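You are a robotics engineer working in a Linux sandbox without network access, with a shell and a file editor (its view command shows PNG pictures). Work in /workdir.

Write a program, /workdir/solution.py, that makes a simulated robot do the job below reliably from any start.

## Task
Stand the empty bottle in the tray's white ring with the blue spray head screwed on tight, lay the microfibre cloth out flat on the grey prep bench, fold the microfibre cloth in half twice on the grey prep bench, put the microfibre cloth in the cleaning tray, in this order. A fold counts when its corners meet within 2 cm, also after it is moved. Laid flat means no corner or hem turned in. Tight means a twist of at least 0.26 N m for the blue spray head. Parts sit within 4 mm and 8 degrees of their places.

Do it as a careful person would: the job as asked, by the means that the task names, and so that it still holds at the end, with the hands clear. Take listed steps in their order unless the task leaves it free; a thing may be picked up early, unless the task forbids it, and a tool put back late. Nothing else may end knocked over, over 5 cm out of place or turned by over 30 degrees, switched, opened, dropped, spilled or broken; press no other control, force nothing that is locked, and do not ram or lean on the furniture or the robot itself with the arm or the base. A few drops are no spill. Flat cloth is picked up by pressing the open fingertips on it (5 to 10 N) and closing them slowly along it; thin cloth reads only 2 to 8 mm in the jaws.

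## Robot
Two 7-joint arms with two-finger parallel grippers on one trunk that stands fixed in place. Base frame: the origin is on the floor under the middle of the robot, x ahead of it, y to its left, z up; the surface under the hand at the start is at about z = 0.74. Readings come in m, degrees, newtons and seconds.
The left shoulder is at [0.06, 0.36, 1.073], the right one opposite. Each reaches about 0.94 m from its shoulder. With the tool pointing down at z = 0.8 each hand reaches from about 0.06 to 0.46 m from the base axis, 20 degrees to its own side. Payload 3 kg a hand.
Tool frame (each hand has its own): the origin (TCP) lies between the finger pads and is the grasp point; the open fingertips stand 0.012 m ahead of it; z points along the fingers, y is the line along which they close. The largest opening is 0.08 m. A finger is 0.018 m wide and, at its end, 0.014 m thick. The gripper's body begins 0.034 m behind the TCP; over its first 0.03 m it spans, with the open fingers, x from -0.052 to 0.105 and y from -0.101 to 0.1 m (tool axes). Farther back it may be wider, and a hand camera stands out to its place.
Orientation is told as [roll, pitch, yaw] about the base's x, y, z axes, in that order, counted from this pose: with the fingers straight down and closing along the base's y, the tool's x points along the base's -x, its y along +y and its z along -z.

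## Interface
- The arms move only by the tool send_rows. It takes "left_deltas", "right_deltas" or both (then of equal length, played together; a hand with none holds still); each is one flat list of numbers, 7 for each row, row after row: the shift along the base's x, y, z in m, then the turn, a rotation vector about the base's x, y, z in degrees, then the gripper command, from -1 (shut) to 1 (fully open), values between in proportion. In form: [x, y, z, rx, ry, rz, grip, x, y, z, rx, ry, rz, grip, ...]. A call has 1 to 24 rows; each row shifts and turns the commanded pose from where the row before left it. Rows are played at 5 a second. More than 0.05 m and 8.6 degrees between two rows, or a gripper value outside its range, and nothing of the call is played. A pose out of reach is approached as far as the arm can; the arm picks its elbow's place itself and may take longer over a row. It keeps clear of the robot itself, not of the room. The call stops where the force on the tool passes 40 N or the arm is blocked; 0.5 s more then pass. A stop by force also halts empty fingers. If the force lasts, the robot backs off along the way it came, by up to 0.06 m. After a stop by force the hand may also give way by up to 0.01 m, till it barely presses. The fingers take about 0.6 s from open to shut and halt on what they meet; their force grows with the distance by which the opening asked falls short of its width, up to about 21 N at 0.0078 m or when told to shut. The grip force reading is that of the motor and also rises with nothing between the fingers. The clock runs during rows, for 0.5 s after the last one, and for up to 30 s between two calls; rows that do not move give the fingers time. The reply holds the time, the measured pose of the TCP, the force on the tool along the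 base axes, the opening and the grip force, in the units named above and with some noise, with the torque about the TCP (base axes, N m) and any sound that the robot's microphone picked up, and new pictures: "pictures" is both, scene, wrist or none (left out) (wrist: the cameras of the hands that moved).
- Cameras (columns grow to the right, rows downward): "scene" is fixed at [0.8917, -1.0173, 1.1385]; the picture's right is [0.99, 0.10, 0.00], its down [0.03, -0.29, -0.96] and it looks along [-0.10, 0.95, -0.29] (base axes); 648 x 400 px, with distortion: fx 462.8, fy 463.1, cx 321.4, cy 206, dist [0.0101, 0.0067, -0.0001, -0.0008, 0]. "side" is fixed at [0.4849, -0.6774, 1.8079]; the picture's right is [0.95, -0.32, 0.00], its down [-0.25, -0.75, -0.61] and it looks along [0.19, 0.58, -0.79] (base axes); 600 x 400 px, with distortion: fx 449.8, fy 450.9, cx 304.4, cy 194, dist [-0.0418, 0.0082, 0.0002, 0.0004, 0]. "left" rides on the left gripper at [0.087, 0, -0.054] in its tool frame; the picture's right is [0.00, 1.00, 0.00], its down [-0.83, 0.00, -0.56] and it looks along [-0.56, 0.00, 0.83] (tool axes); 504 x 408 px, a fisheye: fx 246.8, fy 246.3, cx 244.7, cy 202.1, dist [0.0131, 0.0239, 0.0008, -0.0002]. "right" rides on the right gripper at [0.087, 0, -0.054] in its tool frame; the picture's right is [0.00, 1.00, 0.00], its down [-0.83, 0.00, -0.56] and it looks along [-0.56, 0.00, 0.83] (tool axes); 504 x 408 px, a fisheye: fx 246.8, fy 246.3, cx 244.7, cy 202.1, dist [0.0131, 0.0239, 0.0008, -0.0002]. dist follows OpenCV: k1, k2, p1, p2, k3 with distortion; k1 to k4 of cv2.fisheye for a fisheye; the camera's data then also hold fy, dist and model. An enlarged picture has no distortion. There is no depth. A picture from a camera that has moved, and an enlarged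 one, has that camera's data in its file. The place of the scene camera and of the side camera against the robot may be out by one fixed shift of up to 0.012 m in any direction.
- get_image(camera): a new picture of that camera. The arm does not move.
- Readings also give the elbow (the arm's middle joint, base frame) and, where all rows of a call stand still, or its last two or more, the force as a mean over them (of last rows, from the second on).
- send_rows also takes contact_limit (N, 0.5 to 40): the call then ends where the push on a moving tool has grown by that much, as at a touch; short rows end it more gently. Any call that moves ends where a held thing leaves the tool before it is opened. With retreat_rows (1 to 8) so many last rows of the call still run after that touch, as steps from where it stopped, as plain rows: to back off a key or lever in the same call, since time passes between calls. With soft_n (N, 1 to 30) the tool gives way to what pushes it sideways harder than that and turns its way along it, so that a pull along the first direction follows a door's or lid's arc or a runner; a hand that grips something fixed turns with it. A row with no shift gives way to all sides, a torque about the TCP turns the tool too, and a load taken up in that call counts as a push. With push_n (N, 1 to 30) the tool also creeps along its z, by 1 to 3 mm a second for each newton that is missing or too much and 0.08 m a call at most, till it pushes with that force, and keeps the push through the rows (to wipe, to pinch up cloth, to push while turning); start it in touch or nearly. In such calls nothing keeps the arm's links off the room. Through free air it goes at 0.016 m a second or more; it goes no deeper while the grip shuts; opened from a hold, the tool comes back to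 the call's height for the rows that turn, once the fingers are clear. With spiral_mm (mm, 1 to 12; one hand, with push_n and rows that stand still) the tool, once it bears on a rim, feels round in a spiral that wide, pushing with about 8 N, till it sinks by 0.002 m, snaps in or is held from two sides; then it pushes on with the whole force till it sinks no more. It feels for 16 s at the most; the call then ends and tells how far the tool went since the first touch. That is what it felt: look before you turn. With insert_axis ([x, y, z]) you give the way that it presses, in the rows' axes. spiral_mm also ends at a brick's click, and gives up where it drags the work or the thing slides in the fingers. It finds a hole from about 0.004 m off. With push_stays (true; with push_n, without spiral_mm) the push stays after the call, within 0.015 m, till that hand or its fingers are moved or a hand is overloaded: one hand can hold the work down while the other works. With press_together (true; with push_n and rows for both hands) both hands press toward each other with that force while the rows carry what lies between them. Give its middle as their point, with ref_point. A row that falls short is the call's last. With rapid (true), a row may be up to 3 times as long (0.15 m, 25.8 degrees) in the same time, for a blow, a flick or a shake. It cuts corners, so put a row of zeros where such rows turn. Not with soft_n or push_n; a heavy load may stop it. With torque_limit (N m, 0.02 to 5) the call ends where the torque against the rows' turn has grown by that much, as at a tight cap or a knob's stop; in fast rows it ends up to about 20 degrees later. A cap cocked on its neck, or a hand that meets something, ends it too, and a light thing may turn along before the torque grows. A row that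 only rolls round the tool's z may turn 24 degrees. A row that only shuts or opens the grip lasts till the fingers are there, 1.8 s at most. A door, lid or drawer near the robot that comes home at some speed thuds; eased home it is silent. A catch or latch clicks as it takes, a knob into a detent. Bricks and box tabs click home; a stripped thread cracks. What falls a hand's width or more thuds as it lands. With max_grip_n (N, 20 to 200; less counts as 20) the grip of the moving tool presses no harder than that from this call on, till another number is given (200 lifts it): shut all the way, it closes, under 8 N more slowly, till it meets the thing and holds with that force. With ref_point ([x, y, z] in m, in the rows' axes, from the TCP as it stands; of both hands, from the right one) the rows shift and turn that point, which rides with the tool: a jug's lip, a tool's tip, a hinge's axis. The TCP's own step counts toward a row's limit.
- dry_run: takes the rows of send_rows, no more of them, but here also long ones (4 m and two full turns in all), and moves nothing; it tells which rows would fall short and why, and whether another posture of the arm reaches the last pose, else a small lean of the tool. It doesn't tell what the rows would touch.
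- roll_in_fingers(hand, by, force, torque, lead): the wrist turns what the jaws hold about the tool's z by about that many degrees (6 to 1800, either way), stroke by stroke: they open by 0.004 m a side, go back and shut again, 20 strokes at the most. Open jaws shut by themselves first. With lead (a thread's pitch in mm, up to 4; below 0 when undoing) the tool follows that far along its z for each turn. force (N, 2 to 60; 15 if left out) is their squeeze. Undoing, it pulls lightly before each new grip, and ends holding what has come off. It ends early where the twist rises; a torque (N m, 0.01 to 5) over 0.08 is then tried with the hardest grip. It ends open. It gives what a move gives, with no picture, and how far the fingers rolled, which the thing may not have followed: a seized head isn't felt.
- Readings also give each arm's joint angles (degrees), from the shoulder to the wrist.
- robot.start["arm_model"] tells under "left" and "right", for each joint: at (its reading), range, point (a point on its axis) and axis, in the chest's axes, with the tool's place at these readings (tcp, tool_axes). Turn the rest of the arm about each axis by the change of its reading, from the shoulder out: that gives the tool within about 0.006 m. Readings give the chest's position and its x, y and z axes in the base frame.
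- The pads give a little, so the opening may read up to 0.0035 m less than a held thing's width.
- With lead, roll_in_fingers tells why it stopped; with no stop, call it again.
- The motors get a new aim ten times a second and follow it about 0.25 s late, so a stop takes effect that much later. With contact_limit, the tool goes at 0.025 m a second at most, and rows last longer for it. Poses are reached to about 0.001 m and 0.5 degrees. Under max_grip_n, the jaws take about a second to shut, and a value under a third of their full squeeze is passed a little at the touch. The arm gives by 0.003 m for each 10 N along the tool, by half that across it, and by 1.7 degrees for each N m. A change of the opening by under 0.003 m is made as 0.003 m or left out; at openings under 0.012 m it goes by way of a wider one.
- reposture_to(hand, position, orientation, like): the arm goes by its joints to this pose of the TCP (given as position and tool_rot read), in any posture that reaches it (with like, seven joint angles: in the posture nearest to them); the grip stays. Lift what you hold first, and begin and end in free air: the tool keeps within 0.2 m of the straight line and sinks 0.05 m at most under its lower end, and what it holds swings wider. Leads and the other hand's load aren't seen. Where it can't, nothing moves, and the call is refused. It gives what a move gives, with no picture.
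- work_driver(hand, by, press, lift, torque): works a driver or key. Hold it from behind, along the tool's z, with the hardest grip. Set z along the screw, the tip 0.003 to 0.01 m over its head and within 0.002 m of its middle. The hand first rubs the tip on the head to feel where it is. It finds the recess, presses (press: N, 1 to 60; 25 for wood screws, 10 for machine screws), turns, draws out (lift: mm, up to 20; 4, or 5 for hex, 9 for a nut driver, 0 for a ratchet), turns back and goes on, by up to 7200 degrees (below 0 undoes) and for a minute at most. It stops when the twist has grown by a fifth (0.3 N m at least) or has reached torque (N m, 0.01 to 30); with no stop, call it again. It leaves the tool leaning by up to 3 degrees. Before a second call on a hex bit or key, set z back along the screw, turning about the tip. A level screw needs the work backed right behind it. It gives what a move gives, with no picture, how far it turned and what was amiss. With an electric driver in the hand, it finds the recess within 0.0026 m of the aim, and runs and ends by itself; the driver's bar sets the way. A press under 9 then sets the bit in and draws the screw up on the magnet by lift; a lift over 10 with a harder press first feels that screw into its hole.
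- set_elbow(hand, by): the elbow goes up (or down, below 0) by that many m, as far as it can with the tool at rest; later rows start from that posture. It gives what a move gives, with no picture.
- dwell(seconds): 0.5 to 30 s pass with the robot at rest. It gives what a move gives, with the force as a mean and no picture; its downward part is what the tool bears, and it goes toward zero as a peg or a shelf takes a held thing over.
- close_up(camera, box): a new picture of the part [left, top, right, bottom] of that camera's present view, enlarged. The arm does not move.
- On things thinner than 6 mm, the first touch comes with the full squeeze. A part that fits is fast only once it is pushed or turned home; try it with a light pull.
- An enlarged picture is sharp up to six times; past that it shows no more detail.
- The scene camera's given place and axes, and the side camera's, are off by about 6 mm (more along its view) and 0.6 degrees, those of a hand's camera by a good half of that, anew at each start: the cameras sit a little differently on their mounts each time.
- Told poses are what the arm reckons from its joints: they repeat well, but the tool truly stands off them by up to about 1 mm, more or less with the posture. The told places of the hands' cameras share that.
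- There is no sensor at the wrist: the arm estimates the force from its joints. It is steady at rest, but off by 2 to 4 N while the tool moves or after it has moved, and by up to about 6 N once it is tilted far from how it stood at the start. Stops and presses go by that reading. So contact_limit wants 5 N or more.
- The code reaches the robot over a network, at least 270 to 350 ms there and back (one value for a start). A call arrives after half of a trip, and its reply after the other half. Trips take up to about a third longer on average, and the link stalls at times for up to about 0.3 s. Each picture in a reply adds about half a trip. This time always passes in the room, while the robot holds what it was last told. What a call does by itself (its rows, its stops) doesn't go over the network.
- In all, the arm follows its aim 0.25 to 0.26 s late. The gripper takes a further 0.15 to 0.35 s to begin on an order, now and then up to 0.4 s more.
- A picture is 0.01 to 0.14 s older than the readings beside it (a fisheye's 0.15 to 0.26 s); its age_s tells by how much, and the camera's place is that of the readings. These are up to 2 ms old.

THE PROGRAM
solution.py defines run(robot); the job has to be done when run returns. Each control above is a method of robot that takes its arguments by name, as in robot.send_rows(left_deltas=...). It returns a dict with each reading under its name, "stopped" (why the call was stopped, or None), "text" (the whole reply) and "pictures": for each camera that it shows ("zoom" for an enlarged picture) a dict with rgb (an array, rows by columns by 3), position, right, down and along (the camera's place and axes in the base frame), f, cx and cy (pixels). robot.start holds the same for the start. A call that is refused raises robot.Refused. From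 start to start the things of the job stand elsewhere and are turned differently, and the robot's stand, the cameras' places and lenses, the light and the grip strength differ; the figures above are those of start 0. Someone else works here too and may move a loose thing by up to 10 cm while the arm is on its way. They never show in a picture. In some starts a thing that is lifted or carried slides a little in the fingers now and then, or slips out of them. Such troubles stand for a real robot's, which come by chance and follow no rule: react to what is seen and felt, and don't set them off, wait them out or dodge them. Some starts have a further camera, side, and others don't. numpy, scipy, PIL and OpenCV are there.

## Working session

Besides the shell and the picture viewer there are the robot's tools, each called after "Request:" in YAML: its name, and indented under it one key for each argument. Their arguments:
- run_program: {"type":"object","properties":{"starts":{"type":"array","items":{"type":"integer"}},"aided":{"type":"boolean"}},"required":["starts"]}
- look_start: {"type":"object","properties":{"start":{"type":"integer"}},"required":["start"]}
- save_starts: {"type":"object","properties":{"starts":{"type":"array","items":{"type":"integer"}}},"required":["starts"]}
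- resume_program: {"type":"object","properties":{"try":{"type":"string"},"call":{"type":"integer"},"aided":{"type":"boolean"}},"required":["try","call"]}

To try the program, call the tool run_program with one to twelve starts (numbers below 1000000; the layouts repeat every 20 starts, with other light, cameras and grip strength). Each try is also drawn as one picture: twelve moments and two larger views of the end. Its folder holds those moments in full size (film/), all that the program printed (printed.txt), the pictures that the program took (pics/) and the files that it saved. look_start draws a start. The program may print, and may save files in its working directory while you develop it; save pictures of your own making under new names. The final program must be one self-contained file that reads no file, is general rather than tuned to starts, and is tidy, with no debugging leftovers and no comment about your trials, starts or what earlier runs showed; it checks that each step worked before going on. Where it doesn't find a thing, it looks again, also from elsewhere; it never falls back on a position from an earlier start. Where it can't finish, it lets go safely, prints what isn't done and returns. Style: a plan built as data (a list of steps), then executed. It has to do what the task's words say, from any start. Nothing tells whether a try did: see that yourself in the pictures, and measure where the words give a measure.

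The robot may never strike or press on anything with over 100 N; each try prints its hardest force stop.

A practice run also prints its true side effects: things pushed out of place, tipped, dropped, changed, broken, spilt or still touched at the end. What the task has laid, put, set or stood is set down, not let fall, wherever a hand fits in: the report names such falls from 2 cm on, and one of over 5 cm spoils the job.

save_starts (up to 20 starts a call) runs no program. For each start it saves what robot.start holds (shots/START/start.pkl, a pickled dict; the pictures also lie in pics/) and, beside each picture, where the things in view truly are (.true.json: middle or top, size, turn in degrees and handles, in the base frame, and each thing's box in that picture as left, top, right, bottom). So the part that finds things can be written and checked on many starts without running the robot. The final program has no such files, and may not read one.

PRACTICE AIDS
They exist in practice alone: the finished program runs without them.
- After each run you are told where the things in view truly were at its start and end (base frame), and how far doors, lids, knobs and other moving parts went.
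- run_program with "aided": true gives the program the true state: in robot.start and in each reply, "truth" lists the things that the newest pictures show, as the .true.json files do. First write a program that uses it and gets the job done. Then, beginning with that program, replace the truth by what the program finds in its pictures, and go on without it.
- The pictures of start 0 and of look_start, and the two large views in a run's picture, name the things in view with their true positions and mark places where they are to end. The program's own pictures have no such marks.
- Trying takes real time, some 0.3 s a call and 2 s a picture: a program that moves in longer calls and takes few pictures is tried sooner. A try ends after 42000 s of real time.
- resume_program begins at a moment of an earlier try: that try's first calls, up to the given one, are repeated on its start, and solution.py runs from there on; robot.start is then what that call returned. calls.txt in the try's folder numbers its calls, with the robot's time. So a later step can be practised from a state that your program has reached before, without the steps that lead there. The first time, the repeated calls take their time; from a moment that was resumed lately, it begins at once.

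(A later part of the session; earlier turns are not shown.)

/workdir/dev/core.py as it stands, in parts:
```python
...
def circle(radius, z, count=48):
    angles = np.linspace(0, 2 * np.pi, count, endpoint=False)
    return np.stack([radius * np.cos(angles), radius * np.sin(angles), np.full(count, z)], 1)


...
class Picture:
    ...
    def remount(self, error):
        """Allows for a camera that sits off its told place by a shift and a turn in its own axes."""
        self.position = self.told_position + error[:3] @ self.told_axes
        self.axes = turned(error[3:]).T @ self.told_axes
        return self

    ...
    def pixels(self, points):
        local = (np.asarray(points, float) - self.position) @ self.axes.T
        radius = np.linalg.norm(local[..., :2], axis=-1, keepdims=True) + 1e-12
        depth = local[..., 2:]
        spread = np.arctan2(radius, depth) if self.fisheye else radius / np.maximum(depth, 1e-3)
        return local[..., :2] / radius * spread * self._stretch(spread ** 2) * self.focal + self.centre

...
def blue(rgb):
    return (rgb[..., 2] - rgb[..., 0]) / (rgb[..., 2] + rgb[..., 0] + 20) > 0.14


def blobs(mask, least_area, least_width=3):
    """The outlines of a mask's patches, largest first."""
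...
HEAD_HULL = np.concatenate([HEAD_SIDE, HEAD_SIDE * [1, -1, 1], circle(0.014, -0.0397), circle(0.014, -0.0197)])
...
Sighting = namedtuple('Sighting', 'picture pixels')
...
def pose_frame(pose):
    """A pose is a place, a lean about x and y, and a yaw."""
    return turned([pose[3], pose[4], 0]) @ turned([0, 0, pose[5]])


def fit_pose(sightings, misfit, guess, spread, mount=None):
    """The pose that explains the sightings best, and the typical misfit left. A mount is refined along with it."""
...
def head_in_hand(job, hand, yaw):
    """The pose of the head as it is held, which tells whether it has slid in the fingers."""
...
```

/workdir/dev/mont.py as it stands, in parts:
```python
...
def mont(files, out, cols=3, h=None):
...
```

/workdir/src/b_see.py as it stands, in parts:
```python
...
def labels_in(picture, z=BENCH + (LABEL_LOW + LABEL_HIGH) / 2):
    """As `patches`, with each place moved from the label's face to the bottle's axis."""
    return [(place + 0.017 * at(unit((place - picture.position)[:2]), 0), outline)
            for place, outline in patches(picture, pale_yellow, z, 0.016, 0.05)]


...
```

```bash
cd /workdir; ls runs/024_start8 | head -80; tail -30 runs/024_start8/log.txt | cut -c1-260
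```

```text
001_search.jpg
001_search.pkl
002_search.jpg
002_search.pkl
003_search.jpg
003_search.pkl
004_search.jpg
004_search.pkl
005_sight_ring.jpg
005_sight_ring.pkl
006_sight_ring.jpg
006_sight_ring.pkl
007_sight_ring.jpg
007_sight_ring.pkl
008_sight_ring.jpg
008_sight_ring.pkl
009_sight_ring.jpg
009_sight_ring.pkl
010_sight_ring.jpg
010_sight_ring.pkl
011_sight_ring.jpg
011_sight_ring.pkl
012_sight_ring.jpg
012_sight_ring.pkl
013_search.jpg
013_search.pkl
014_search.jpg
014_search.pkl
015_search.jpg
015_search.pkl
016_search.jpg
016_search.pkl
017_sight_head.jpg
017_sight_head.pkl
018_sight_head.jpg
018_sight_head.pkl
019_sight_head.jpg
019_sight_head.pkl
020_sight_head.jpg
020_sight_head.pkl
021_sight_head.jpg
021_sight_head.pkl
022_sight_head.jpg
022_sight_head.pkl
023_see_bottle.jpg
023_see_bottle.pkl
024_see_bottle.jpg
024_see_bottle.pkl
025_see_bottle.jpg
025_see_bottle.pkl
026_see_bottle.jpg
026_see_bottle.pkl
027_see_bottle.jpg
027_see_bottle.pkl
028_see_bottle.jpg
028_see_bottle.pkl
029_sight_head.jpg
029_sight_head.pkl
030_sight_head.jpg
030_sight_head.pkl
031_head_in_hand.jpg
031_head_in_hand.pkl
032_head_in_hand.jpg
032_head_in_hand.pkl
033_sight_head.jpg
033_sight_head.pkl
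034_sight_head.jpg
034_sight_head.pkl
035_sight_head.jpg
035_sight_head.pkl
036_sight_head.jpg
036_sight_head.pkl
037_sight_ring.jpg
037_sight_ring.pkl
038_sight_ring.jpg
038_sight_ring.pkl
039_head_in_hand.jpg
039_head_in_hand.pkl
040_head_in_hand.jpg
040_head_in_hand.pkl
114 screw_head_tight L(532 -15 815) y89 w42.8 R(532 -16 1003) y95 w80.0 T0.11/-0.06 b(532 -17 822) y-91 t0 h(532 -23 856) y94 t0
122 screw_head_tight/release_bottle L(532 135 1000) y-45 w79.6 R(532 -16 1002) y95 w80.0 T0.03/-0.08 b(532 -18 822) y-91 t0 h(532 -24 856) y94 t0
125 screw_head_tight L(532 135 1000) y-45 w79.6 R(430 -359 1080) y30 w80.0 T-0.03/-0.06 b(532 -18 822) y-91 t0 h(532 -24 856) y94 t0
== stand the bottle in the ring
127 stand_in_ring L(531 -17 1000) y-88 w79.6 R(430 -359 1080) y30 w80.0 T-0.12/0.01 b(532 -18 822) y-91 t0 h(532 -24 856) y94 t0
127 PIC 033_sight_head left
   > see_head [531.5 -18.5 928. ] [  0.    0.  274.8]
130 stand_in_ring/take_head L(532 -18 978) y-85 w79.6 R(430 -359 1080) y30 w80.0 T0.02/-0.01 b(532 -18 822) y-91 t0 h(532 -24 856) y94 t0
130 PIC 035_sight_head left
   > see_head [531.4 -18.3 928.1] [  0.    0.  -85.3]
133 stand_in_ring/take_head L(531 -19 928) y-85 w49.6 R(430 -359 1080) y30 w80.0 T-0.02/-0.03 b(532 -18 822) y-91 t0 h(532 -24 856) y94 t0
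135 take_head/grip L(531 -19 928) y-85 w19.1 R(430 -359 1080) y30 w80.0 T-0.03/-0.02 b(532 -18 822) y-91 t0 h(532 -24 856) y95 t0
140 stand_in_ring L(533 420 966) y0 w19.1 R(430 -359 1080) y30 w80.0 T0.00/-0.02 b(533 420 860) y-5 t0 h(539 420 894) y180 t0
140 PIC 037_sight_ring left
   > fit_ring [532.2 499.7]
140 PIC 039_head_in_hand left
!! Trouble('the spray head has twisted in the hand')
145 let_go L(533 420 1000) y0 w49.9 R(430 -359 1080) y30 w80.0 T-0.14/-0.09 b(533 419 826) y-5 t0 h(539 419 860) y180 t0
== stand the bottle in the ring
148 stand_in_ring L(532 -19 1000) y-85 w80.0 R(430 -359 1080) y30 w80.0 T-0.03/-0.09 b(533 419 826) y-5 t0 h(539 419 860) y180 t0
148 PIC 041_sight_head left
!! Trouble('the spray head is not where it was')
== stand the bottle in the ring
150 stand_in_ring L(532 -19 1000) y-85 w80.0 R(430 -359 1080) y30 w80.0 T-0.03/-0.09 b(533 419 826) y-5 t0 h(539 419 860) y180 t0
150 PIC 042_sight_head left
!! Trouble('the spray head is not where it was')
== stand the bottle in the ring
153 stand_in_ring L(532 -19 1000) y-85 w80.0 R(430 -359 1080) y30 w80.0 T-0.04/-0.09 b(533 419 826) y-5 t0 h(539 419 860) y180 t0
153 PIC 043_sight_head left
!! Trouble('the spray head is not where it was')
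```

```bash
cd /workdir; cat runs/024_start8/log.txt | cut -c1-220 | head -90
```

```text
== find the tray and its ring
2 find_tray/search L(420 360 1150) y0 w80.0 R(479 -100 1150) y0 w80.0 T0.01/-0.05 b(532 -16 822) y-99 t0 h(542 -103 844) y-84 t0
2 PIC 001_search scene
2 PIC 002_search right
2 PIC 003_search left
2 PIC 004_search side
8 find_tray L(460 394 1023) y-60 w80.0 R(480 -100 1150) y0 w80.0 T-0.01/0.02 b(532 -16 822) y-99 t0 h(542 -103 844) y-84 t0
8 PIC 005_sight_ring left
11 find_tray L(531 502 1020) y-138 w80.0 R(480 -100 1150) y0 w80.0 T0.03/-0.05 b(532 -16 822) y-99 t0 h(542 -103 844) y-84 t0
11 PIC 007_sight_ring left
16 find_tray L(534 502 870) y-28 w80.0 R(480 -100 1150) y0 w80.0 T0.03/-0.13 b(532 -16 822) y-99 t0 h(542 -103 844) y-84 t0
16 PIC 009_sight_ring left
20 find_tray L(531 501 950) y81 w80.0 R(480 -100 1150) y0 w80.0 T-0.08/-0.12 b(532 -16 822) y-99 t0 h(542 -103 844) y-84 t0
20 PIC 011_sight_ring left
   > fit_ring [532.5 500.1]
== find the bottle and the spray head
24 find_parts/search L(420 360 1150) y0 w80.0 R(480 -100 1150) y0 w80.0 T-0.16/-0.12 b(532 -16 822) y-99 t0 h(542 -103 844) y-84 t0
24 PIC 013_search scene
24 PIC 014_search right
24 PIC 015_search left
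24 PIC 016_search side
29 find_parts L(449 480 1080) y-30 w80.0 R(544 -109 1040) y-27 w80.0 T0.02/-0.08 b(532 -16 822) y-99 t0 h(542 -103 844) y-84 t0
29 PIC 017_sight_head right
34 find_parts L(449 480 1080) y-30 w80.0 R(542 -111 980) y172 w80.0 T0.00/0.03 b(532 -16 822) y-99 t0 h(542 -103 844) y-84 t0
34 PIC 019_sight_head right
38 find_parts L(449 480 1080) y-30 w80.0 R(540 -104 1000) y72 w80.0 T-0.04/-0.02 b(532 -16 822) y-99 t0 h(542 -103 844) y-84 t0
38 PIC 021_sight_head right
== hold the bottle
42 hold_bottle L(529 186 999) y-30 w80.0 R(540 -104 1000) y73 w80.0 T0.11/-0.15 b(532 -16 822) y-99 t0 h(542 -103 844) y-84 t0
46 hold_bottle L(529 186 931) y89 w80.0 R(540 -104 1000) y73 w80.0 T0.15/-0.04 b(532 -16 822) y-99 t0 h(542 -103 844) y-84 t0
46 PIC 023_see_bottle left
   > see_bottle [531.5 -16.3]
49 hold_bottle L(531 94 815) y87 w80.0 R(540 -105 1000) y72 w80.0 T0.11/-0.07 b(532 -16 822) y-99 t0 h(542 -103 844) y-84 t0
49 PIC 025_see_bottle left
   > see_bottle [532.1 -16.1]
52 hold_bottle L(532 44 816) y87 w80.0 R(540 -104 1000) y73 w80.0 T0.01/-0.05 b(532 -16 822) y-99 t0 h(542 -103 844) y-84 t0
52 PIC 027_see_bottle left
   > see_bottle [532.1 -16.6]
55 hold_bottle L(532 -15 815) y87 w80.0 R(540 -104 1000) y73 w80.0 T-0.02/-0.15 b(532 -16 822) y-99 t0 h(542 -103 844) y-84 t0
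57 hold_bottle/grip L(532 -15 815) y87 w43.7 R(540 -104 1000) y73 w80.0 T-0.02/-0.15 b(532 -17 822) y-98 t0 h(542 -103 844) y-84 t0
== set the spray head on the bottle
58 set_head_on_neck/take_head L(532 -15 815) y87 w43.7 R(542 -109 970) y96 w80.0 T0.07/-0.03 b(532 -17 822) y-98 t0 h(542 -103 844) y-84 t0
58 PIC 029_sight_head right
   > see_head [ 542.1 -108.7  920.2] [ 0.   0.  96.1]
62 set_head_on_neck/take_head L(532 -15 815) y87 w43.7 R(542 -109 920) y96 w49.9 T0.05/-0.06 b(532 -17 822) y-98 t0 h(542 -103 844) y-84 t0
63 take_head/grip L(532 -15 815) y87 w43.7 R(542 -109 920) y96 w18.7 T0.05/-0.08 b(532 -17 822) y-98 t0 h(542 -103 844) y-84 t0
66 set_head_on_neck L(532 -15 815) y87 w43.7 R(532 -17 1082) y96 w19.1 T0.06/-0.02 b(532 -17 822) y-98 t0 h(532 -11 1006) y-84 t0
66 PIC 031_head_in_hand right
   > head_in_hand [ 532.9  -16.1 1082. ] [-1.4  0.7 96.1]
69 set_head_on_neck L(532 -15 815) y87 w43.7 R(532 -18 1083) y96 w19.1 T0.04/-0.15 b(532 -17 822) y-98 t0 h(532 -10 1006) y-84 t1
76 set_head_on_neck/lower_to_touch L(532 -15 815) y87 w43.7 R(532 -17 946) y96 w19.1 T-0.01/-0.04 b(532 -17 822) y-98 t0 h(532 -9 869) y-84 t1 stopped in row 6 (right hand): the force on the tool changed by as much as wa
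== screw the spray head tight
79 screw_head_tight/turn_head L(532 -15 815) y87 w43.3 R(532 -17 938) y-8 w19.1 T0.07/0.03 b(532 -17 822) y-97 t0 h(538 -18 861) y171 t0
84 screw_head_tight L(532 -15 815) y87 w43.3 R(531 -17 938) y171 w40.0 T0.06/-0.08 b(532 -17 822) y-97 t0 h(538 -18 861) y171 t0
86 screw_head_tight/grip L(532 -15 815) y87 w43.3 R(531 -17 938) y171 w19.1 T0.07/-0.06 b(532 -17 822) y-97 t0 h(538 -18 861) y171 t0
89 screw_head_tight/turn_head L(532 -15 815) y85 w43.3 R(532 -17 936) y-9 w19.1 T-0.01/-0.03 b(532 -17 822) y-97 t0 h(526 -16 859) y-9 t0
94 screw_head_tight L(532 -15 815) y87 w43.3 R(532 -16 936) y170 w40.0 T0.06/-0.08 b(532 -17 822) y-97 t0 h(526 -16 859) y-9 t0
96 screw_head_tight/grip L(532 -15 815) y87 w43.3 R(532 -17 936) y170 w19.1 T0.05/-0.06 b(532 -17 822) y-96 t0 h(526 -16 859) y-9 t0
99 screw_head_tight/turn_head L(531 -14 815) y84 w43.3 R(532 -16 934) y-8 w19.1 T-0.07/-0.03 b(532 -17 822) y-97 t0 h(538 -17 857) y171 t0
104 screw_head_tight L(532 -15 815) y87 w43.3 R(532 -17 933) y171 w40.0 T-0.04/-0.09 b(532 -17 822) y-96 t0 h(538 -18 857) y171 t0
106 screw_head_tight/grip L(532 -15 815) y87 w43.3 R(532 -17 933) y171 w19.1 T0.00/-0.08 b(532 -17 822) y-96 t0 h(538 -18 857) y171 t0
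108 screw_head_tight/turn_head L(531 -14 815) y89 w42.8 R(532 -17 932) y100 w19.1 T0.11/-0.21 b(532 -17 822) y-90 t0 h(533 -23 856) y100 t0 stopped in row 7 (right hand): the torque grew by the amount asked; the commande
109 screw_head_tight/cinch L(531 -15 815) y88 w42.8 R(532 -17 932) y97 w19.1 T-0.49/0.34 b(532 -17 822) y-92 t0 h(533 -23 856) y98 t0
110 screw_head_tight/cinch L(531 -14 815) y87 w42.8 R(532 -17 932) y93 w19.1 T-0.49/0.54 b(532 -17 822) y-92 t0 h(532 -23 856) y93 t0
   > cinch 0.52
114 screw_head_tight L(532 -15 815) y89 w42.8 R(532 -16 1003) y95 w80.0 T0.11/-0.06 b(532 -17 822) y-91 t0 h(532 -23 856) y94 t0
122 screw_head_tight/release_bottle L(532 135 1000) y-45 w79.6 R(532 -16 1002) y95 w80.0 T0.03/-0.08 b(532 -18 822) y-91 t0 h(532 -24 856) y94 t0
125 screw_head_tight L(532 135 1000) y-45 w79.6 R(430 -359 1080) y30 w80.0 T-0.03/-0.06 b(532 -18 822) y-91 t0 h(532 -24 856) y94 t0
== stand the bottle in the ring
127 stand_in_ring L(531 -17 1000) y-88 w79.6 R(430 -359 1080) y30 w80.0 T-0.12/0.01 b(532 -18 822) y-91 t0 h(532 -24 856) y94 t0
127 PIC 033_sight_head left
   > see_head [531.5 -18.5 928. ] [  0.    0.  274.8]
130 stand_in_ring/take_head L(532 -18 978) y-85 w79.6 R(430 -359 1080) y30 w80.0 T0.02/-0.01 b(532 -18 822) y-91 t0 h(532 -24 856) y94 t0
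130 PIC 035_sight_head left
   > see_head [531.4 -18.3 928.1] [  0.    0.  -85.3]
133 stand_in_ring/take_head L(531 -19 928) y-85 w49.6 R(430 -359 1080) y30 w80.0 T-0.02/-0.03 b(532 -18 822) y-91 t0 h(532 -24 856) y94 t0
135 take_head/grip L(531 -19 928) y-85 w19.1 R(430 -359 1080) y30 w80.0 T-0.03/-0.02 b(532 -18 822) y-91 t0 h(532 -24 856) y95 t0
140 stand_in_ring L(533 420 966) y0 w19.1 R(430 -359 1080) y30 w80.0 T0.00/-0.02 b(533 420 860) y-5 t0 h(539 420 894) y180 t0
140 PIC 037_sight_ring left
   > fit_ring [532.2 499.7]
140 PIC 039_head_in_hand left
!! Trouble('the spray head has twisted in the hand')
145 let_go L(533 420 1000) y0 w49.9 R(430 -359 1080) y30 w80.0 T-0.14/-0.09 b(533 419 826) y-5 t0 h(539 419 860) y180 t0
== stand the bottle in the ring
148 stand_in_ring L(532 -19 1000) y-85 w80.0 R(430 -359 1080) y30 w80.0 T-0.03/-0.09 b(533 419 826) y-5 t0 h(539 419 860) y180 t0
148 PIC 041_sight_head left
!! Trouble('the spray head is not where it was')
== stand the bottle in the ring
150 stand_in_ring L(532 -19 1000) y-85 w80.0 R(430 -359 1080) y30 w80.0 T-0.03/-0.09 b(533 419 826) y-5 t0 h(539 419 860) y180 t0
150 PIC 042_sight_head left
```

```bash
cd /workdir; cat dev/off.py dev/mont.py; python dev/mont.py -c 4 -h 330 runs/024_start8/031* runs/024_start8/032*.jpg runs/024_start8/039*.jpg runs/024_start8/040*.jpg 2>&1 | tail -1; python dev/mont.py -c 4 -h 330 runs/024_start8/031*.jpg runs/024_start8/032*.jpg runs/024_start8/039*.jpg runs/024_start8/040*.jpg
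```

```text
import sys; sys.path.insert(0,'/workdir/src'); sys.path.insert(0,'/workdir/dev')
from core import *
import pickle, glob, os
from mont import mont
np.set_printoptions(suppress=True, linewidth=200)
def load(f,cam,P=Picture):
    d=pickle.load(open(f,'rb')); p=P(cam,d['pic']); p.truth={t['name']:t for t in d['truth'] or []}; p.read=d['read']; return p
ST=(2,3,15,16,17,18,19)
import sys, cv2, numpy as np, os
def mont(files, out, cols=3, h=None):
    ims = [(cv2.imread(f) if os.path.exists(f) else np.zeros((50,50,3),np.uint8)) if isinstance(f, str) else f for f in files]
    if h: ims = [cv2.resize(i, (int(i.shape[1]*h/i.shape[0]), h), interpolation=cv2.INTER_AREA if i.shape[0]>h else cv2.INTER_CUBIC) for i in ims]
    H = max(i.shape[0] for i in ims); W = max(i.shape[1] for i in ims)
    cols = min(cols, len(ims)); rows = -(-len(ims) // cols)
    M = np.zeros((rows*H, cols*W, 3), np.uint8)
    for k, (i, f) in enumerate(zip(ims, files)):
        r, c = divmod(k, cols); M[r*H:r*H+i.shape[0], c*W:c*W+i.shape[1]] = i
        if isinstance(f, str): cv2.putText(M, os.path.basename(f)[:-4], (c*W+4, r*H+14), 0, 0.45, (0,0,255), 1)
    cv2.imwrite(out, M)
if __name__ == '__main__':
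    a = sys.argv[1:]; cols = 3; h = None
    while a[0].startswith('-'):
        if a[0] == '-c': cols = int(a[1])
        if a[0] == '-h': h = int(a[1])
        a = a[2:]
    mont(a, '/workdir/view/m.png', cols, h)
AttributeError: 'NoneType' object has no attribute 'shape'
```

View /workdir/view/m.png

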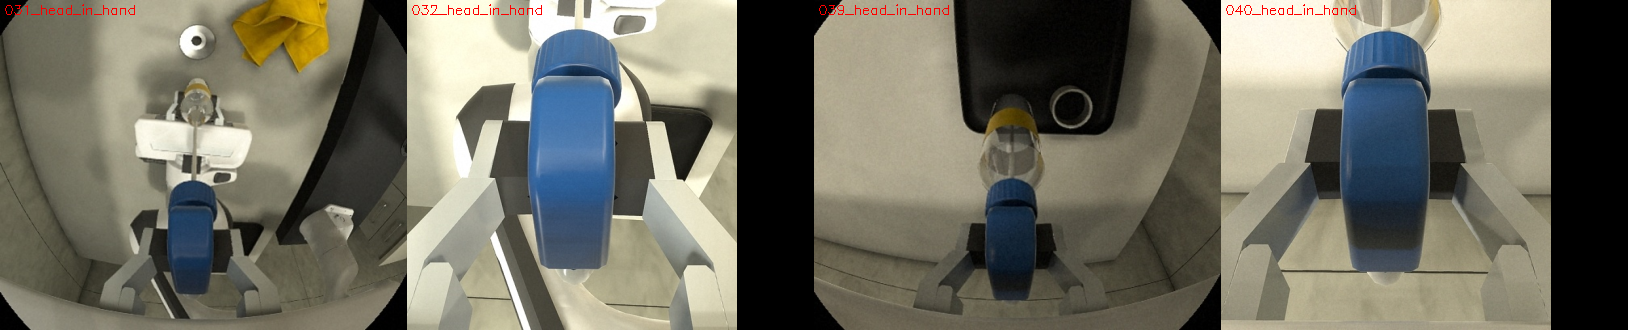

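```bash
cd /workdir; cat > dev/off.py <<'E'
import sys; sys.path.insert(0,'/workdir/src'); sys.path.insert(0,'/workdir/dev')
from core import *
import pickle, glob, os
from mont import mont
np.set_printoptions(suppress=True, linewidth=200)
def load(f,cam=None,P=Picture):
    d=pickle.load(open(f,'rb')); p=P(cam or d['cam'],d['pic']); p.truth={t['name']:t for t in d['truth'] or []}; p.read=d['read']
    if d.get('mount') is not None: p.remount(d['mount'])
    return p
ST=(2,3,15,16,17,18,19)
E
cat > /tmp/t.py <<'E'
import sys; sys.path.insert(0,'/workdir/dev')
from off import *
ims=[]
for f in sorted(glob.glob('/workdir/runs/024_start*/*head_in_hand.pkl')):
    p=load(f)
    if p.fisheye: continue
    h=p.camera; r=p.read
    o=blobs(blue(p.rgb),2000,11)[0]
    t=p.truth['blue spray head']
    exp=np.array([*r[h+'_position'],0,0,t['yaw']+180])
    pose,lo=fit_pose([Sighting(p,o)],head_misfit,exp,[0.003,0.003,0.003,2,2,1])
    print(f[-40:],np.round((pose-exp)[:3]*1000,1),np.round((pose-exp)[3:],1),round(lo*1000,2),t['tilt'], p.rgb.shape)
    im=np.clip(p.rgb,0,255).astype(np.uint8)[:,:,::-1].copy()
    cv2.polylines(im,[o.astype(np.int32)],True,(0,0,255),2)
    for q in p.pixels(HEAD_HULL@pose_frame(pose).T+pose[:3]): cv2.circle(im,tuple(int(v) for v in q),3,(0,255,0),-1)
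    ims.append(im)
mont(ims,'/workdir/view/m.png',4,380)
E
python /tmp/t.py
```

```text
ir/runs/024_start19/032_head_in_hand.pkl [0.4 1.4 1.1] [-0.6  1.2  0.1] 0.5 0 (504, 504, 3)
ir/runs/024_start19/040_head_in_hand.pkl [  8.9   0.9 -15.2] [-0.4 -0.8  0.1] 1.97 0 (504, 504, 3)
dir/runs/024_start2/032_head_in_hand.pkl [ 0.   1.7 -1.8] [-1.9 -0.7 -1. ] 0.96 0 (504, 504, 3)
dir/runs/024_start8/032_head_in_hand.pkl [ 0.6  0.7 -0.4] [-1.4  0.7  0. ] 0.6 0 (504, 504, 3)
dir/runs/024_start8/040_head_in_hand.pkl [ 10.2  -0.1 -12.6] [-0.4  0.7  0.1] 1.19 0 (504, 504, 3)
dir/runs/024_start9/064_head_in_hand.pkl [ 0.2  0.8 -1.2] [-1.2 -0.3  0. ] 1.4 0 (504, 504, 3)
```

View /workdir/view/m.png

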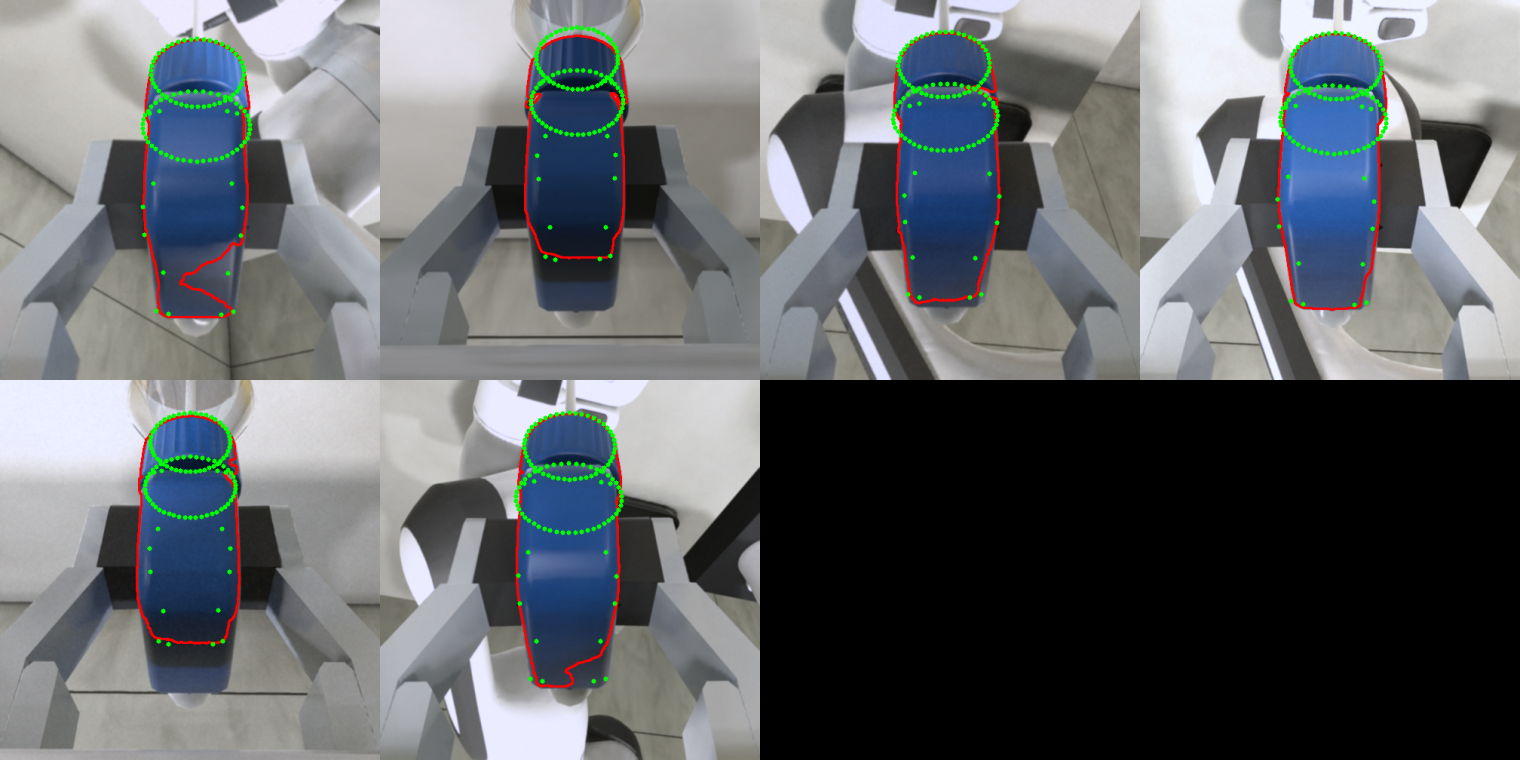

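```bash
cd /workdir; grep -v PIC runs/024_start9/log.txt | sed -n '12,80p' | cut -c1-250
```

```text
40 find_parts L(449 480 1080) y-30 w80.0 R(523 -124 1000) y72 w80.0 T-0.01/0.01 b(560 -19 822) y-94 t0 h(520 -120 844) y-72 t0
== hold the bottle
45 hold_bottle L(362 23 1000) y-30 w80.0 R(523 -124 1000) y72 w80.0 T0.10/-0.02 b(560 -19 822) y-94 t0 h(520 -120 844) y-72 t0
49 hold_bottle L(362 25 931) y85 w80.0 R(523 -124 1000) y72 w80.0 T0.12/-0.07 b(560 -19 822) y-94 t0 h(520 -120 844) y-72 t0
   > see_bottle [ 378.4 -259.9]
52 hold_bottle L(378 -150 816) y-276 w80.0 R(523 -124 1000) y72 w80.0 T0.16/-0.02 b(560 -19 822) y-94 t0 h(520 -120 844) y-72 t0
!! Trouble('the bottle does not stand upright')
56 let_go L(378 -150 816) y-276 w80.0 R(522 -125 1000) y72 w50.1 T0.15/-0.03 b(560 -19 822) y-94 t0 h(520 -120 844) y-72 t0
64 let_go/release_bottle L(378 -1 1001) y-45 w80.0 R(522 -125 1000) y72 w50.1 T0.10/-0.04 b(560 -19 822) y-94 t0 h(520 -120 844) y-72 t0
== find the bottle and the spray head
68 find_parts/search L(420 360 1151) y0 w80.0 R(480 -101 1150) y0 w80.0 T0.05/0.06 b(560 -19 822) y-94 t0 h(520 -120 844) y-72 t0
73 find_parts L(449 480 1081) y-30 w80.0 R(521 -127 1039) y-28 w80.0 T0.12/0.02 b(560 -19 822) y-94 t0 h(520 -120 844) y-72 t0
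78 find_parts L(449 480 1081) y-30 w80.0 R(520 -125 979) y172 w80.0 T0.09/0.02 b(560 -19 822) y-94 t0 h(520 -120 844) y-72 t0
82 find_parts L(449 480 1081) y-30 w80.0 R(523 -124 1000) y72 w80.0 T0.18/-0.28 b(560 -19 822) y-94 t0 h(520 -120 844) y-72 t0
== hold the bottle
87 hold_bottle L(556 182 1002) y-30 w80.0 R(523 -124 999) y72 w80.0 T0.11/-0.05 b(560 -19 822) y-94 t0 h(520 -120 844) y-72 t0
91 hold_bottle L(556 183 931) y91 w80.0 R(523 -124 999) y72 w80.0 T0.19/0.07 b(560 -19 822) y-94 t0 h(520 -120 844) y-72 t0
   > see_bottle [560.7 -18.6]
94 hold_bottle L(560 92 816) y89 w80.0 R(523 -125 999) y72 w80.0 T0.09/0.00 b(560 -19 822) y-94 t0 h(520 -120 844) y-72 t0
   > see_bottle [560.3 -18.2]
97 hold_bottle L(560 42 816) y89 w80.0 R(523 -125 999) y72 w80.0 T0.15/-0.02 b(560 -19 822) y-94 t0 h(520 -120 844) y-72 t0
   > see_bottle [560.1 -18.5]
100 hold_bottle L(560 -17 816) y90 w80.0 R(523 -124 999) y72 w80.0 T0.19/0.03 b(560 -19 822) y-94 t0 h(520 -120 844) y-72 t0
102 hold_bottle/grip L(560 -17 816) y90 w43.7 R(523 -124 999) y72 w80.0 T0.18/0.03 b(560 -19 822) y-94 t0 h(520 -120 844) y-72 t0
== set the spray head on the bottle
104 set_head_on_neck/take_head L(560 -17 816) y90 w43.7 R(522 -126 970) y107 w80.0 T0.21/-0.17 b(560 -19 822) y-94 t0 h(520 -120 844) y-72 t0
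   > see_head [ 522.2 -125.3  919.6] [  0.    0.  108.3]
108 set_head_on_neck/take_head L(560 -17 816) y90 w43.7 R(522 -126 919) y107 w50.1 T0.18/-0.12 b(560 -19 822) y-94 t0 h(520 -120 844) y-72 t0
110 take_head/grip L(560 -17 816) y90 w43.7 R(522 -126 919) y108 w18.9 T0.18/-0.01 b(560 -19 822) y-94 t0 h(520 -120 844) y-72 t0
111 set_head_on_neck L(560 -17 816) y90 w43.7 R(522 -126 992) y108 w0.0 T0.10/-0.27 b(560 -19 822) y-94 t0 h(520 -120 844) y-71 t0 stopped in row 5 (right hand): the held thing left the tool; the commanded pose is now the measured one
!! Trouble('stopped in row 5 (right hand): the held thing left the tool; the commanded pose is now the measured one')
114 let_go L(560 -17 816) y90 w43.7 R(522 -126 1000) y108 w50.2 T0.13/-0.25 b(560 -19 822) y-94 t0 h(520 -120 844) y-71 t0
122 let_go/release_bottle L(560 134 1000) y-45 w79.7 R(522 -126 1000) y108 w50.2 T0.12/0.03 b(560 -19 822) y-94 t0 h(520 -120 844) y-71 t0
== find the bottle and the spray head
126 find_parts/search L(420 360 1150) y0 w79.7 R(480 -100 1150) y0 w80.0 T0.07/-0.01 b(560 -19 822) y-94 t0 h(520 -120 844) y-71 t0
130 find_parts L(450 480 1080) y-30 w79.7 R(519 -126 1040) y-27 w80.0 T0.11/0.15 b(560 -19 822) y-94 t0 h(520 -120 844) y-71 t0
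136 find_parts L(450 480 1080) y-30 w79.7 R(520 -124 980) y172 w80.0 T0.10/-0.05 b(560 -19 822) y-94 t0 h(520 -120 844) y-71 t0
140 find_parts L(450 480 1080) y-30 w79.7 R(523 -124 1000) y72 w80.0 T0.11/-0.07 b(560 -19 822) y-94 t0 h(520 -120 844) y-71 t0
== hold the bottle
145 hold_bottle L(556 181 1000) y-30 w79.7 R(523 -123 1000) y72 w80.0 T0.17/-0.01 b(560 -19 822) y-94 t0 h(520 -120 844) y-71 t0
148 hold_bottle L(556 182 930) y95 w79.7 R(523 -124 1000) y72 w80.0 T0.01/-0.18 b(560 -19 822) y-94 t0 h(520 -120 844) y-71 t0
   > see_bottle [560.1 -18.8]
152 hold_bottle L(560 91 816) y93 w79.7 R(523 -124 1000) y72 w80.0 T0.15/-0.18 b(560 -19 822) y-94 t0 h(520 -120 844) y-71 t0
   > see_bottle [559.9 -18. ]
155 hold_bottle L(560 42 816) y93 w79.7 R(522 -124 1000) y72 w80.0 T0.05/-0.13 b(560 -19 822) y-94 t0 h(520 -120 844) y-71 t0
   > see_bottle [559.8 -18.4]
158 hold_bottle L(560 -16 816) y93 w79.7 R(522 -124 1000) y72 w80.0 T0.11/-0.09 b(560 -19 822) y-94 t0 h(520 -120 844) y-71 t0
160 hold_bottle/grip L(560 -16 815) y93 w43.7 R(522 -124 1000) y72 w80.0 T0.12/-0.09 b(560 -19 822) y-94 t0 h(520 -120 844) y-71 t0
== set the spray head on the bottle
162 set_head_on_neck/take_head L(560 -16 815) y93 w43.7 R(522 -125 970) y108 w80.0 T0.01/0.02 b(560 -19 822) y-94 t0 h(520 -120 844) y-71 t0
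   > see_head [ 521.5 -125.   919.9] [  0.    0.  109.1]
165 set_head_on_neck/take_head L(560 -16 816) y93 w43.7 R(522 -124 920) y109 w50.1 T0.09/-0.19 b(560 -19 822) y-94 t0 h(520 -120 844) y-71 t0
167 take_head/grip L(560 -16 815) y93 w43.7 R(522 -125 920) y109 w18.7 T0.07/-0.19 b(561 -19 822) y-94 t0 h(520 -120 844) y-71 t0
171 set_head_on_neck L(560 -16 816) y93 w43.7 R(560 -19 1082) y109 w19.0 T-0.08/-0.10 b(560 -19 822) y-94 t0 h(559 -14 1006) y-71 t0
!! Trouble('the spray head has twisted in the hand')
174 let_go L(560 -16 815) y93 w43.7 R(560 -19 1082) y109 w50.1 T-0.09/-0.07 b(560 -19 822) y-93 t0 h(558 -13 861) y-70 t0 heard: thud
182 let_go/release_bottle L(560 133 1000) y-45 w79.7 R(561 -18 1082) y109 w50.1 T0.10/0.02 b(560 -19 822) y-93 t0 h(558 -13 861) y-70 t0
== find the bottle and the spray head
186 find_parts/search L(420 360 1151) y0 w79.7 R(480 -100 1150) y0 w80.0 T0.12/0.00 b(560 -19 822) y-93 t0 h(558 -13 861) y-70 t0
191 find_parts L(450 480 1081) y-30 w79.7 R(568 -13 1040) y-20 w80.0 T0.15/0.00 b(560 -19 822) y-93 t0 h(558 -13 861) y-70 t0
196 find_parts L(450 479 1081) y-30 w79.7 R(560 -17 980) y179 w80.0 T0.14/0.01 b(560 -19 822) y-93 t0 h(558 -13 861) y-70 t0
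200 find_parts L(450 480 1081) y-30 w79.7 R(562 -17 1000) y79 w80.0 T0.11/-0.11 b(560 -19 822) y-93 t0 h(558 -13 861) y-70 t0
== hold the bottle
205 hold_bottle L(557 181 1001) y-30 w79.7 R(562 -17 1000) y79 w80.0 T0.06/-0.09 b(560 -19 822) y-93 t0 h(558 -13 861) y-70 t0
208 hold_bottle L(557 181 931) y92 w79.7 R(562 -17 1000) y79 w80.0 T0.07/-0.07 b(560 -19 822) y-93 t0 h(558 -13 861) y-70 t0
   > see_bottle [560.7 -19.1]
212 hold_bottle L(561 91 816) y89 w79.7 R(562 -17 1000) y79 w80.0 T0.14/-0.10 b(560 -19 822) y-93 t0 h(558 -13 861) y-70 t0
   > see_bottle [560.2 -18. ]
215 hold_bottle L(561 43 816) y90 w79.7 R(562 -17 1000) y79 w80.0 T0.19/-0.11 b(560 -19 822) y-93 t0 h(558 -13 861) y-70 t0
```

```bash
cd /workdir; grep -v PIC runs/024_start2/log.txt | sed -n '14,60p' | cut -c1-250
```

```text
46 hold_bottle L(725 286 1000) y-29 w79.9 R(741 -31 1000) y70 w79.9 T-0.04/-0.01 b(721 84 822) y-57 t0 h(739 -25 844) y-77 t0
49 hold_bottle L(724 285 930) y88 w79.9 R(741 -31 1000) y70 w79.9 T-0.34/0.00 b(721 84 822) y-57 t0 h(739 -25 844) y-77 t0
   > see_bottle [721.9  83.6]
53 hold_bottle L(723 193 815) y89 w79.9 R(741 -31 1000) y70 w79.9 T-0.48/0.16 b(721 84 822) y-57 t0 h(739 -25 844) y-77 t0
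   > see_bottle [721.6  84.1]
56 hold_bottle L(722 143 816) y89 w79.9 R(741 -31 1000) y70 w79.9 T-0.31/0.24 b(721 84 822) y-57 t0 h(739 -25 844) y-77 t0
   > see_bottle [721.3  83.5]
59 hold_bottle L(722 84 815) y89 w79.9 R(741 -31 1000) y70 w79.9 T-0.25/0.19 b(721 84 822) y-57 t0 h(739 -25 844) y-77 t0
61 hold_bottle/grip L(722 84 815) y89 w43.7 R(741 -31 1000) y70 w79.9 T-0.24/0.20 b(722 84 822) y-55 t0 h(739 -25 844) y-77 t0
64 hold_bottle L(641 85 815) y89 w43.7 R(741 -31 1000) y70 w79.9 T-0.44/0.10 b(641 85 822) y-55 t0 h(739 -25 844) y-77 t0
== set the spray head on the bottle
66 set_head_on_neck/take_head L(641 85 815) y89 w43.7 R(742 -30 970) y102 w79.9 T-0.32/-0.07 b(641 85 822) y-55 t0 h(739 -25 844) y-77 t0
   > see_head [741.2 -31.6 920.1] [  0.    0.  103.4]
69 set_head_on_neck/take_head L(641 85 815) y89 w43.7 R(742 -30 921) y103 w49.9 T-0.31/0.06 b(641 85 822) y-55 t0 h(739 -25 844) y-77 t0
71 take_head/grip L(641 85 815) y89 w43.7 R(742 -30 920) y103 w18.7 T-0.30/0.06 b(641 85 822) y-55 t0 h(740 -25 844) y-76 t0
75 set_head_on_neck L(641 85 815) y89 w43.7 R(640 85 1082) y103 w19.0 T-0.33/0.14 b(641 85 822) y-55 t0 h(638 90 1006) y-77 t0
   > head_in_hand [ 640.6   86.2 1080.4] [ -1.5  -0.2 103. ]
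77 set_head_on_neck L(641 85 815) y88 w43.7 R(640 83 1084) y103 w19.0 T-0.42/0.03 b(641 85 822) y-55 t0 h(638 90 1007) y-77 t1
85 set_head_on_neck/lower_to_touch L(641 85 815) y89 w43.7 R(641 84 946) y103 w19.0 T-0.46/0.01 b(641 85 822) y-55 t0 h(638 90 869) y-77 t1 stopped in row 7 (right hand): the force on the tool changed by as much as was asked; the commanded pose now l
== screw the spray head tight
88 screw_head_tight/turn_head L(640 85 815) y81 w43.7 R(640 84 938) y-7 w19.0 T-0.40/0.03 b(640 85 822) y-55 t1 h(646 84 861) y172 t1
93 screw_head_tight L(641 85 815) y89 w43.7 R(640 83 936) y172 w40.1 T-0.45/0.07 b(641 85 823) y-54 t0 h(647 84 861) y172 t0
94 screw_head_tight/grip L(641 85 815) y88 w43.7 R(640 83 936) y172 w19.0 T-0.42/0.08 b(641 85 823) y-54 t0 h(647 84 861) y172 t0
98 screw_head_tight/turn_head L(641 85 815) y83 w43.7 R(642 84 934) y-7 w19.0 T-0.36/0.11 b(640 85 822) y-55 t0 h(634 85 859) y-7 t0
103 screw_head_tight L(641 85 815) y89 w43.7 R(638 84 930) y172 w40.1 T-0.33/-0.01 b(641 85 823) y-54 t0 h(635 85 859) y-8 t0
105 screw_head_tight/grip L(641 85 815) y89 w43.7 R(638 84 930) y172 w19.0 T-0.33/-0.01 b(641 85 823) y-54 t0 h(635 85 859) y-8 t0
109 screw_head_tight/turn_head L(639 84 815) y71 w43.7 R(642 83 928) y-7 w19.0 T-0.37/0.06 b(639 84 822) y-55 t1 h(644 83 857) y172 t1
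114 screw_head_tight L(641 88 815) y83 w43.9 R(640 90 956) y173 w39.8 T-0.22/0.07 b(641 88 824) y-53 t14 h(643 102 857) y-129 t14 stops so far: 1, the hardest at 47 N stopped in row 19 (right hand): the force on the tool passed its limit at 47 N (the
!! Trouble('stopped in row 19 (right hand): the force on the tool passed its limit at 47 N (the readings are from after the stop); the commanded pose is now the measured one')
117 let_go L(642 86 815) y88 w43.9 R(640 90 998) y172 w49.9 T-0.18/0.03 b(641 87 824) y-53 t14 h(644 100 858) y-129 t14 stops so far: 1, the hardest at 47 N
124 let_go/release_bottle L(650 247 1005) y-15 w79.9 R(629 92 996) y178 w49.9 T-0.06/0.16 b(585 139 769) y121 t99 h(609 165 764) y148 t99 stops so far: 2, the hardest at 51 N stopped in row 3 (left hand): the force on the tool passed its limit at 51 
```

```bash
cd /workdir; cat > /tmp/t.py <<'E'
import sys; sys.path.insert(0,'/workdir/dev')
from off import *
ims=[]
for f in sorted(glob.glob('/workdir/runs/024_start9/01[0-6]_search.pkl')):
    p=load(f)
    im=np.clip(p.rgb,0,255).astype(np.uint8)[:,:,::-1].copy()
    for pl,o in labels_in(p):
        print(f[-16:],p.camera,np.round(pl*1000), cv2.contourArea(o))
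        cv2.polylines(im,[o.astype(np.int32)],True,(0,0,255),1)
    ims.append(im)
mont(ims,'/workdir/view/m.png',3,420)
E
python /tmp/t.py; grep -v PIC runs/024_start9/log.txt | sed -n '96,104p' | cut -c1-330
```

```text
9/013_search.pkl scene [576.  64. 817.] 322.0
9/013_search.pkl scene [ 425. -349.  817.] 143.0
9/014_search.pkl right [ 362. -176.  817.] 97.0
9/015_search.pkl left [556. -18. 817.] 183.0
9/015_search.pkl left [ 362. -107.  817.] 61.0
9/015_search.pkl left [ 379. -206.  817.] 52.5
9/015_search.pkl left [ 410. -214.  817.] 47.0
9/016_search.pkl side [572. -14. 817.] 139.0
251 screw_head_tight/turn_head L(560 -16 816) y80 w43.6 R(560 -18 932) y28 w19.0 T0.44/-0.44 b(560 -19 822) y-90 t0 h(565 -16 856) y-151 t0 stopped in row 10 (right hand): the torque grew by the amount asked; the commanded pose is now the measured one
252 screw_head_tight/cinch L(560 -17 816) y80 w43.4 R(560 -18 932) y26 w19.0 T-0.41/0.44 b(560 -19 822) y-92 t0 h(565 -17 856) y-153 t0
253 screw_head_tight/cinch L(560 -17 816) y80 w43.4 R(560 -18 932) y22 w19.0 T-0.41/0.40 b(560 -19 822) y-92 t0 h(565 -17 856) y-158 t0
254 screw_head_tight/cinch L(560 -17 816) y80 w43.4 R(560 -18 932) y18 w19.4 T-0.51/0.64 b(560 -20 822) y-93 t0 h(565 -17 856) y-160 t0
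   > cinch 0.63
258 screw_head_tight L(560 -17 816) y82 w43.4 R(560 -19 1002) y20 w80.0 T0.03/-0.09 b(560 -20 822) y-92 t0 h(566 -17 856) y-158 t0
266 screw_head_tight/release_bottle L(572 135 1009) y-31 w80.0 R(545 -14 995) y27 w80.0 T0.04/-0.16 b(560 -20 822) y-92 t0 h(566 -18 856) y-158 t0 stops so far: 1, the hardest at 51 N stopped in row 5 (left hand): the force on the tool passed its limit at 51 N (the readings are from after the stop) (hand on the other arm); the c
!! Trouble('stopped in row 5 (left hand): the force on the tool passed its limit at 51 N (the readings are from after the stop) (hand on the other arm); the commanded pose is now the measured one')
268 let_go L(574 138 1008) y-31 w80.0 R(546 -13 998) y26 w50.1 T-0.03/-0.07 b(560 -20 822) y-92 t0 h(566 -18 856) y-158 t0 stops so far: 1, the hardest at 51 N
```

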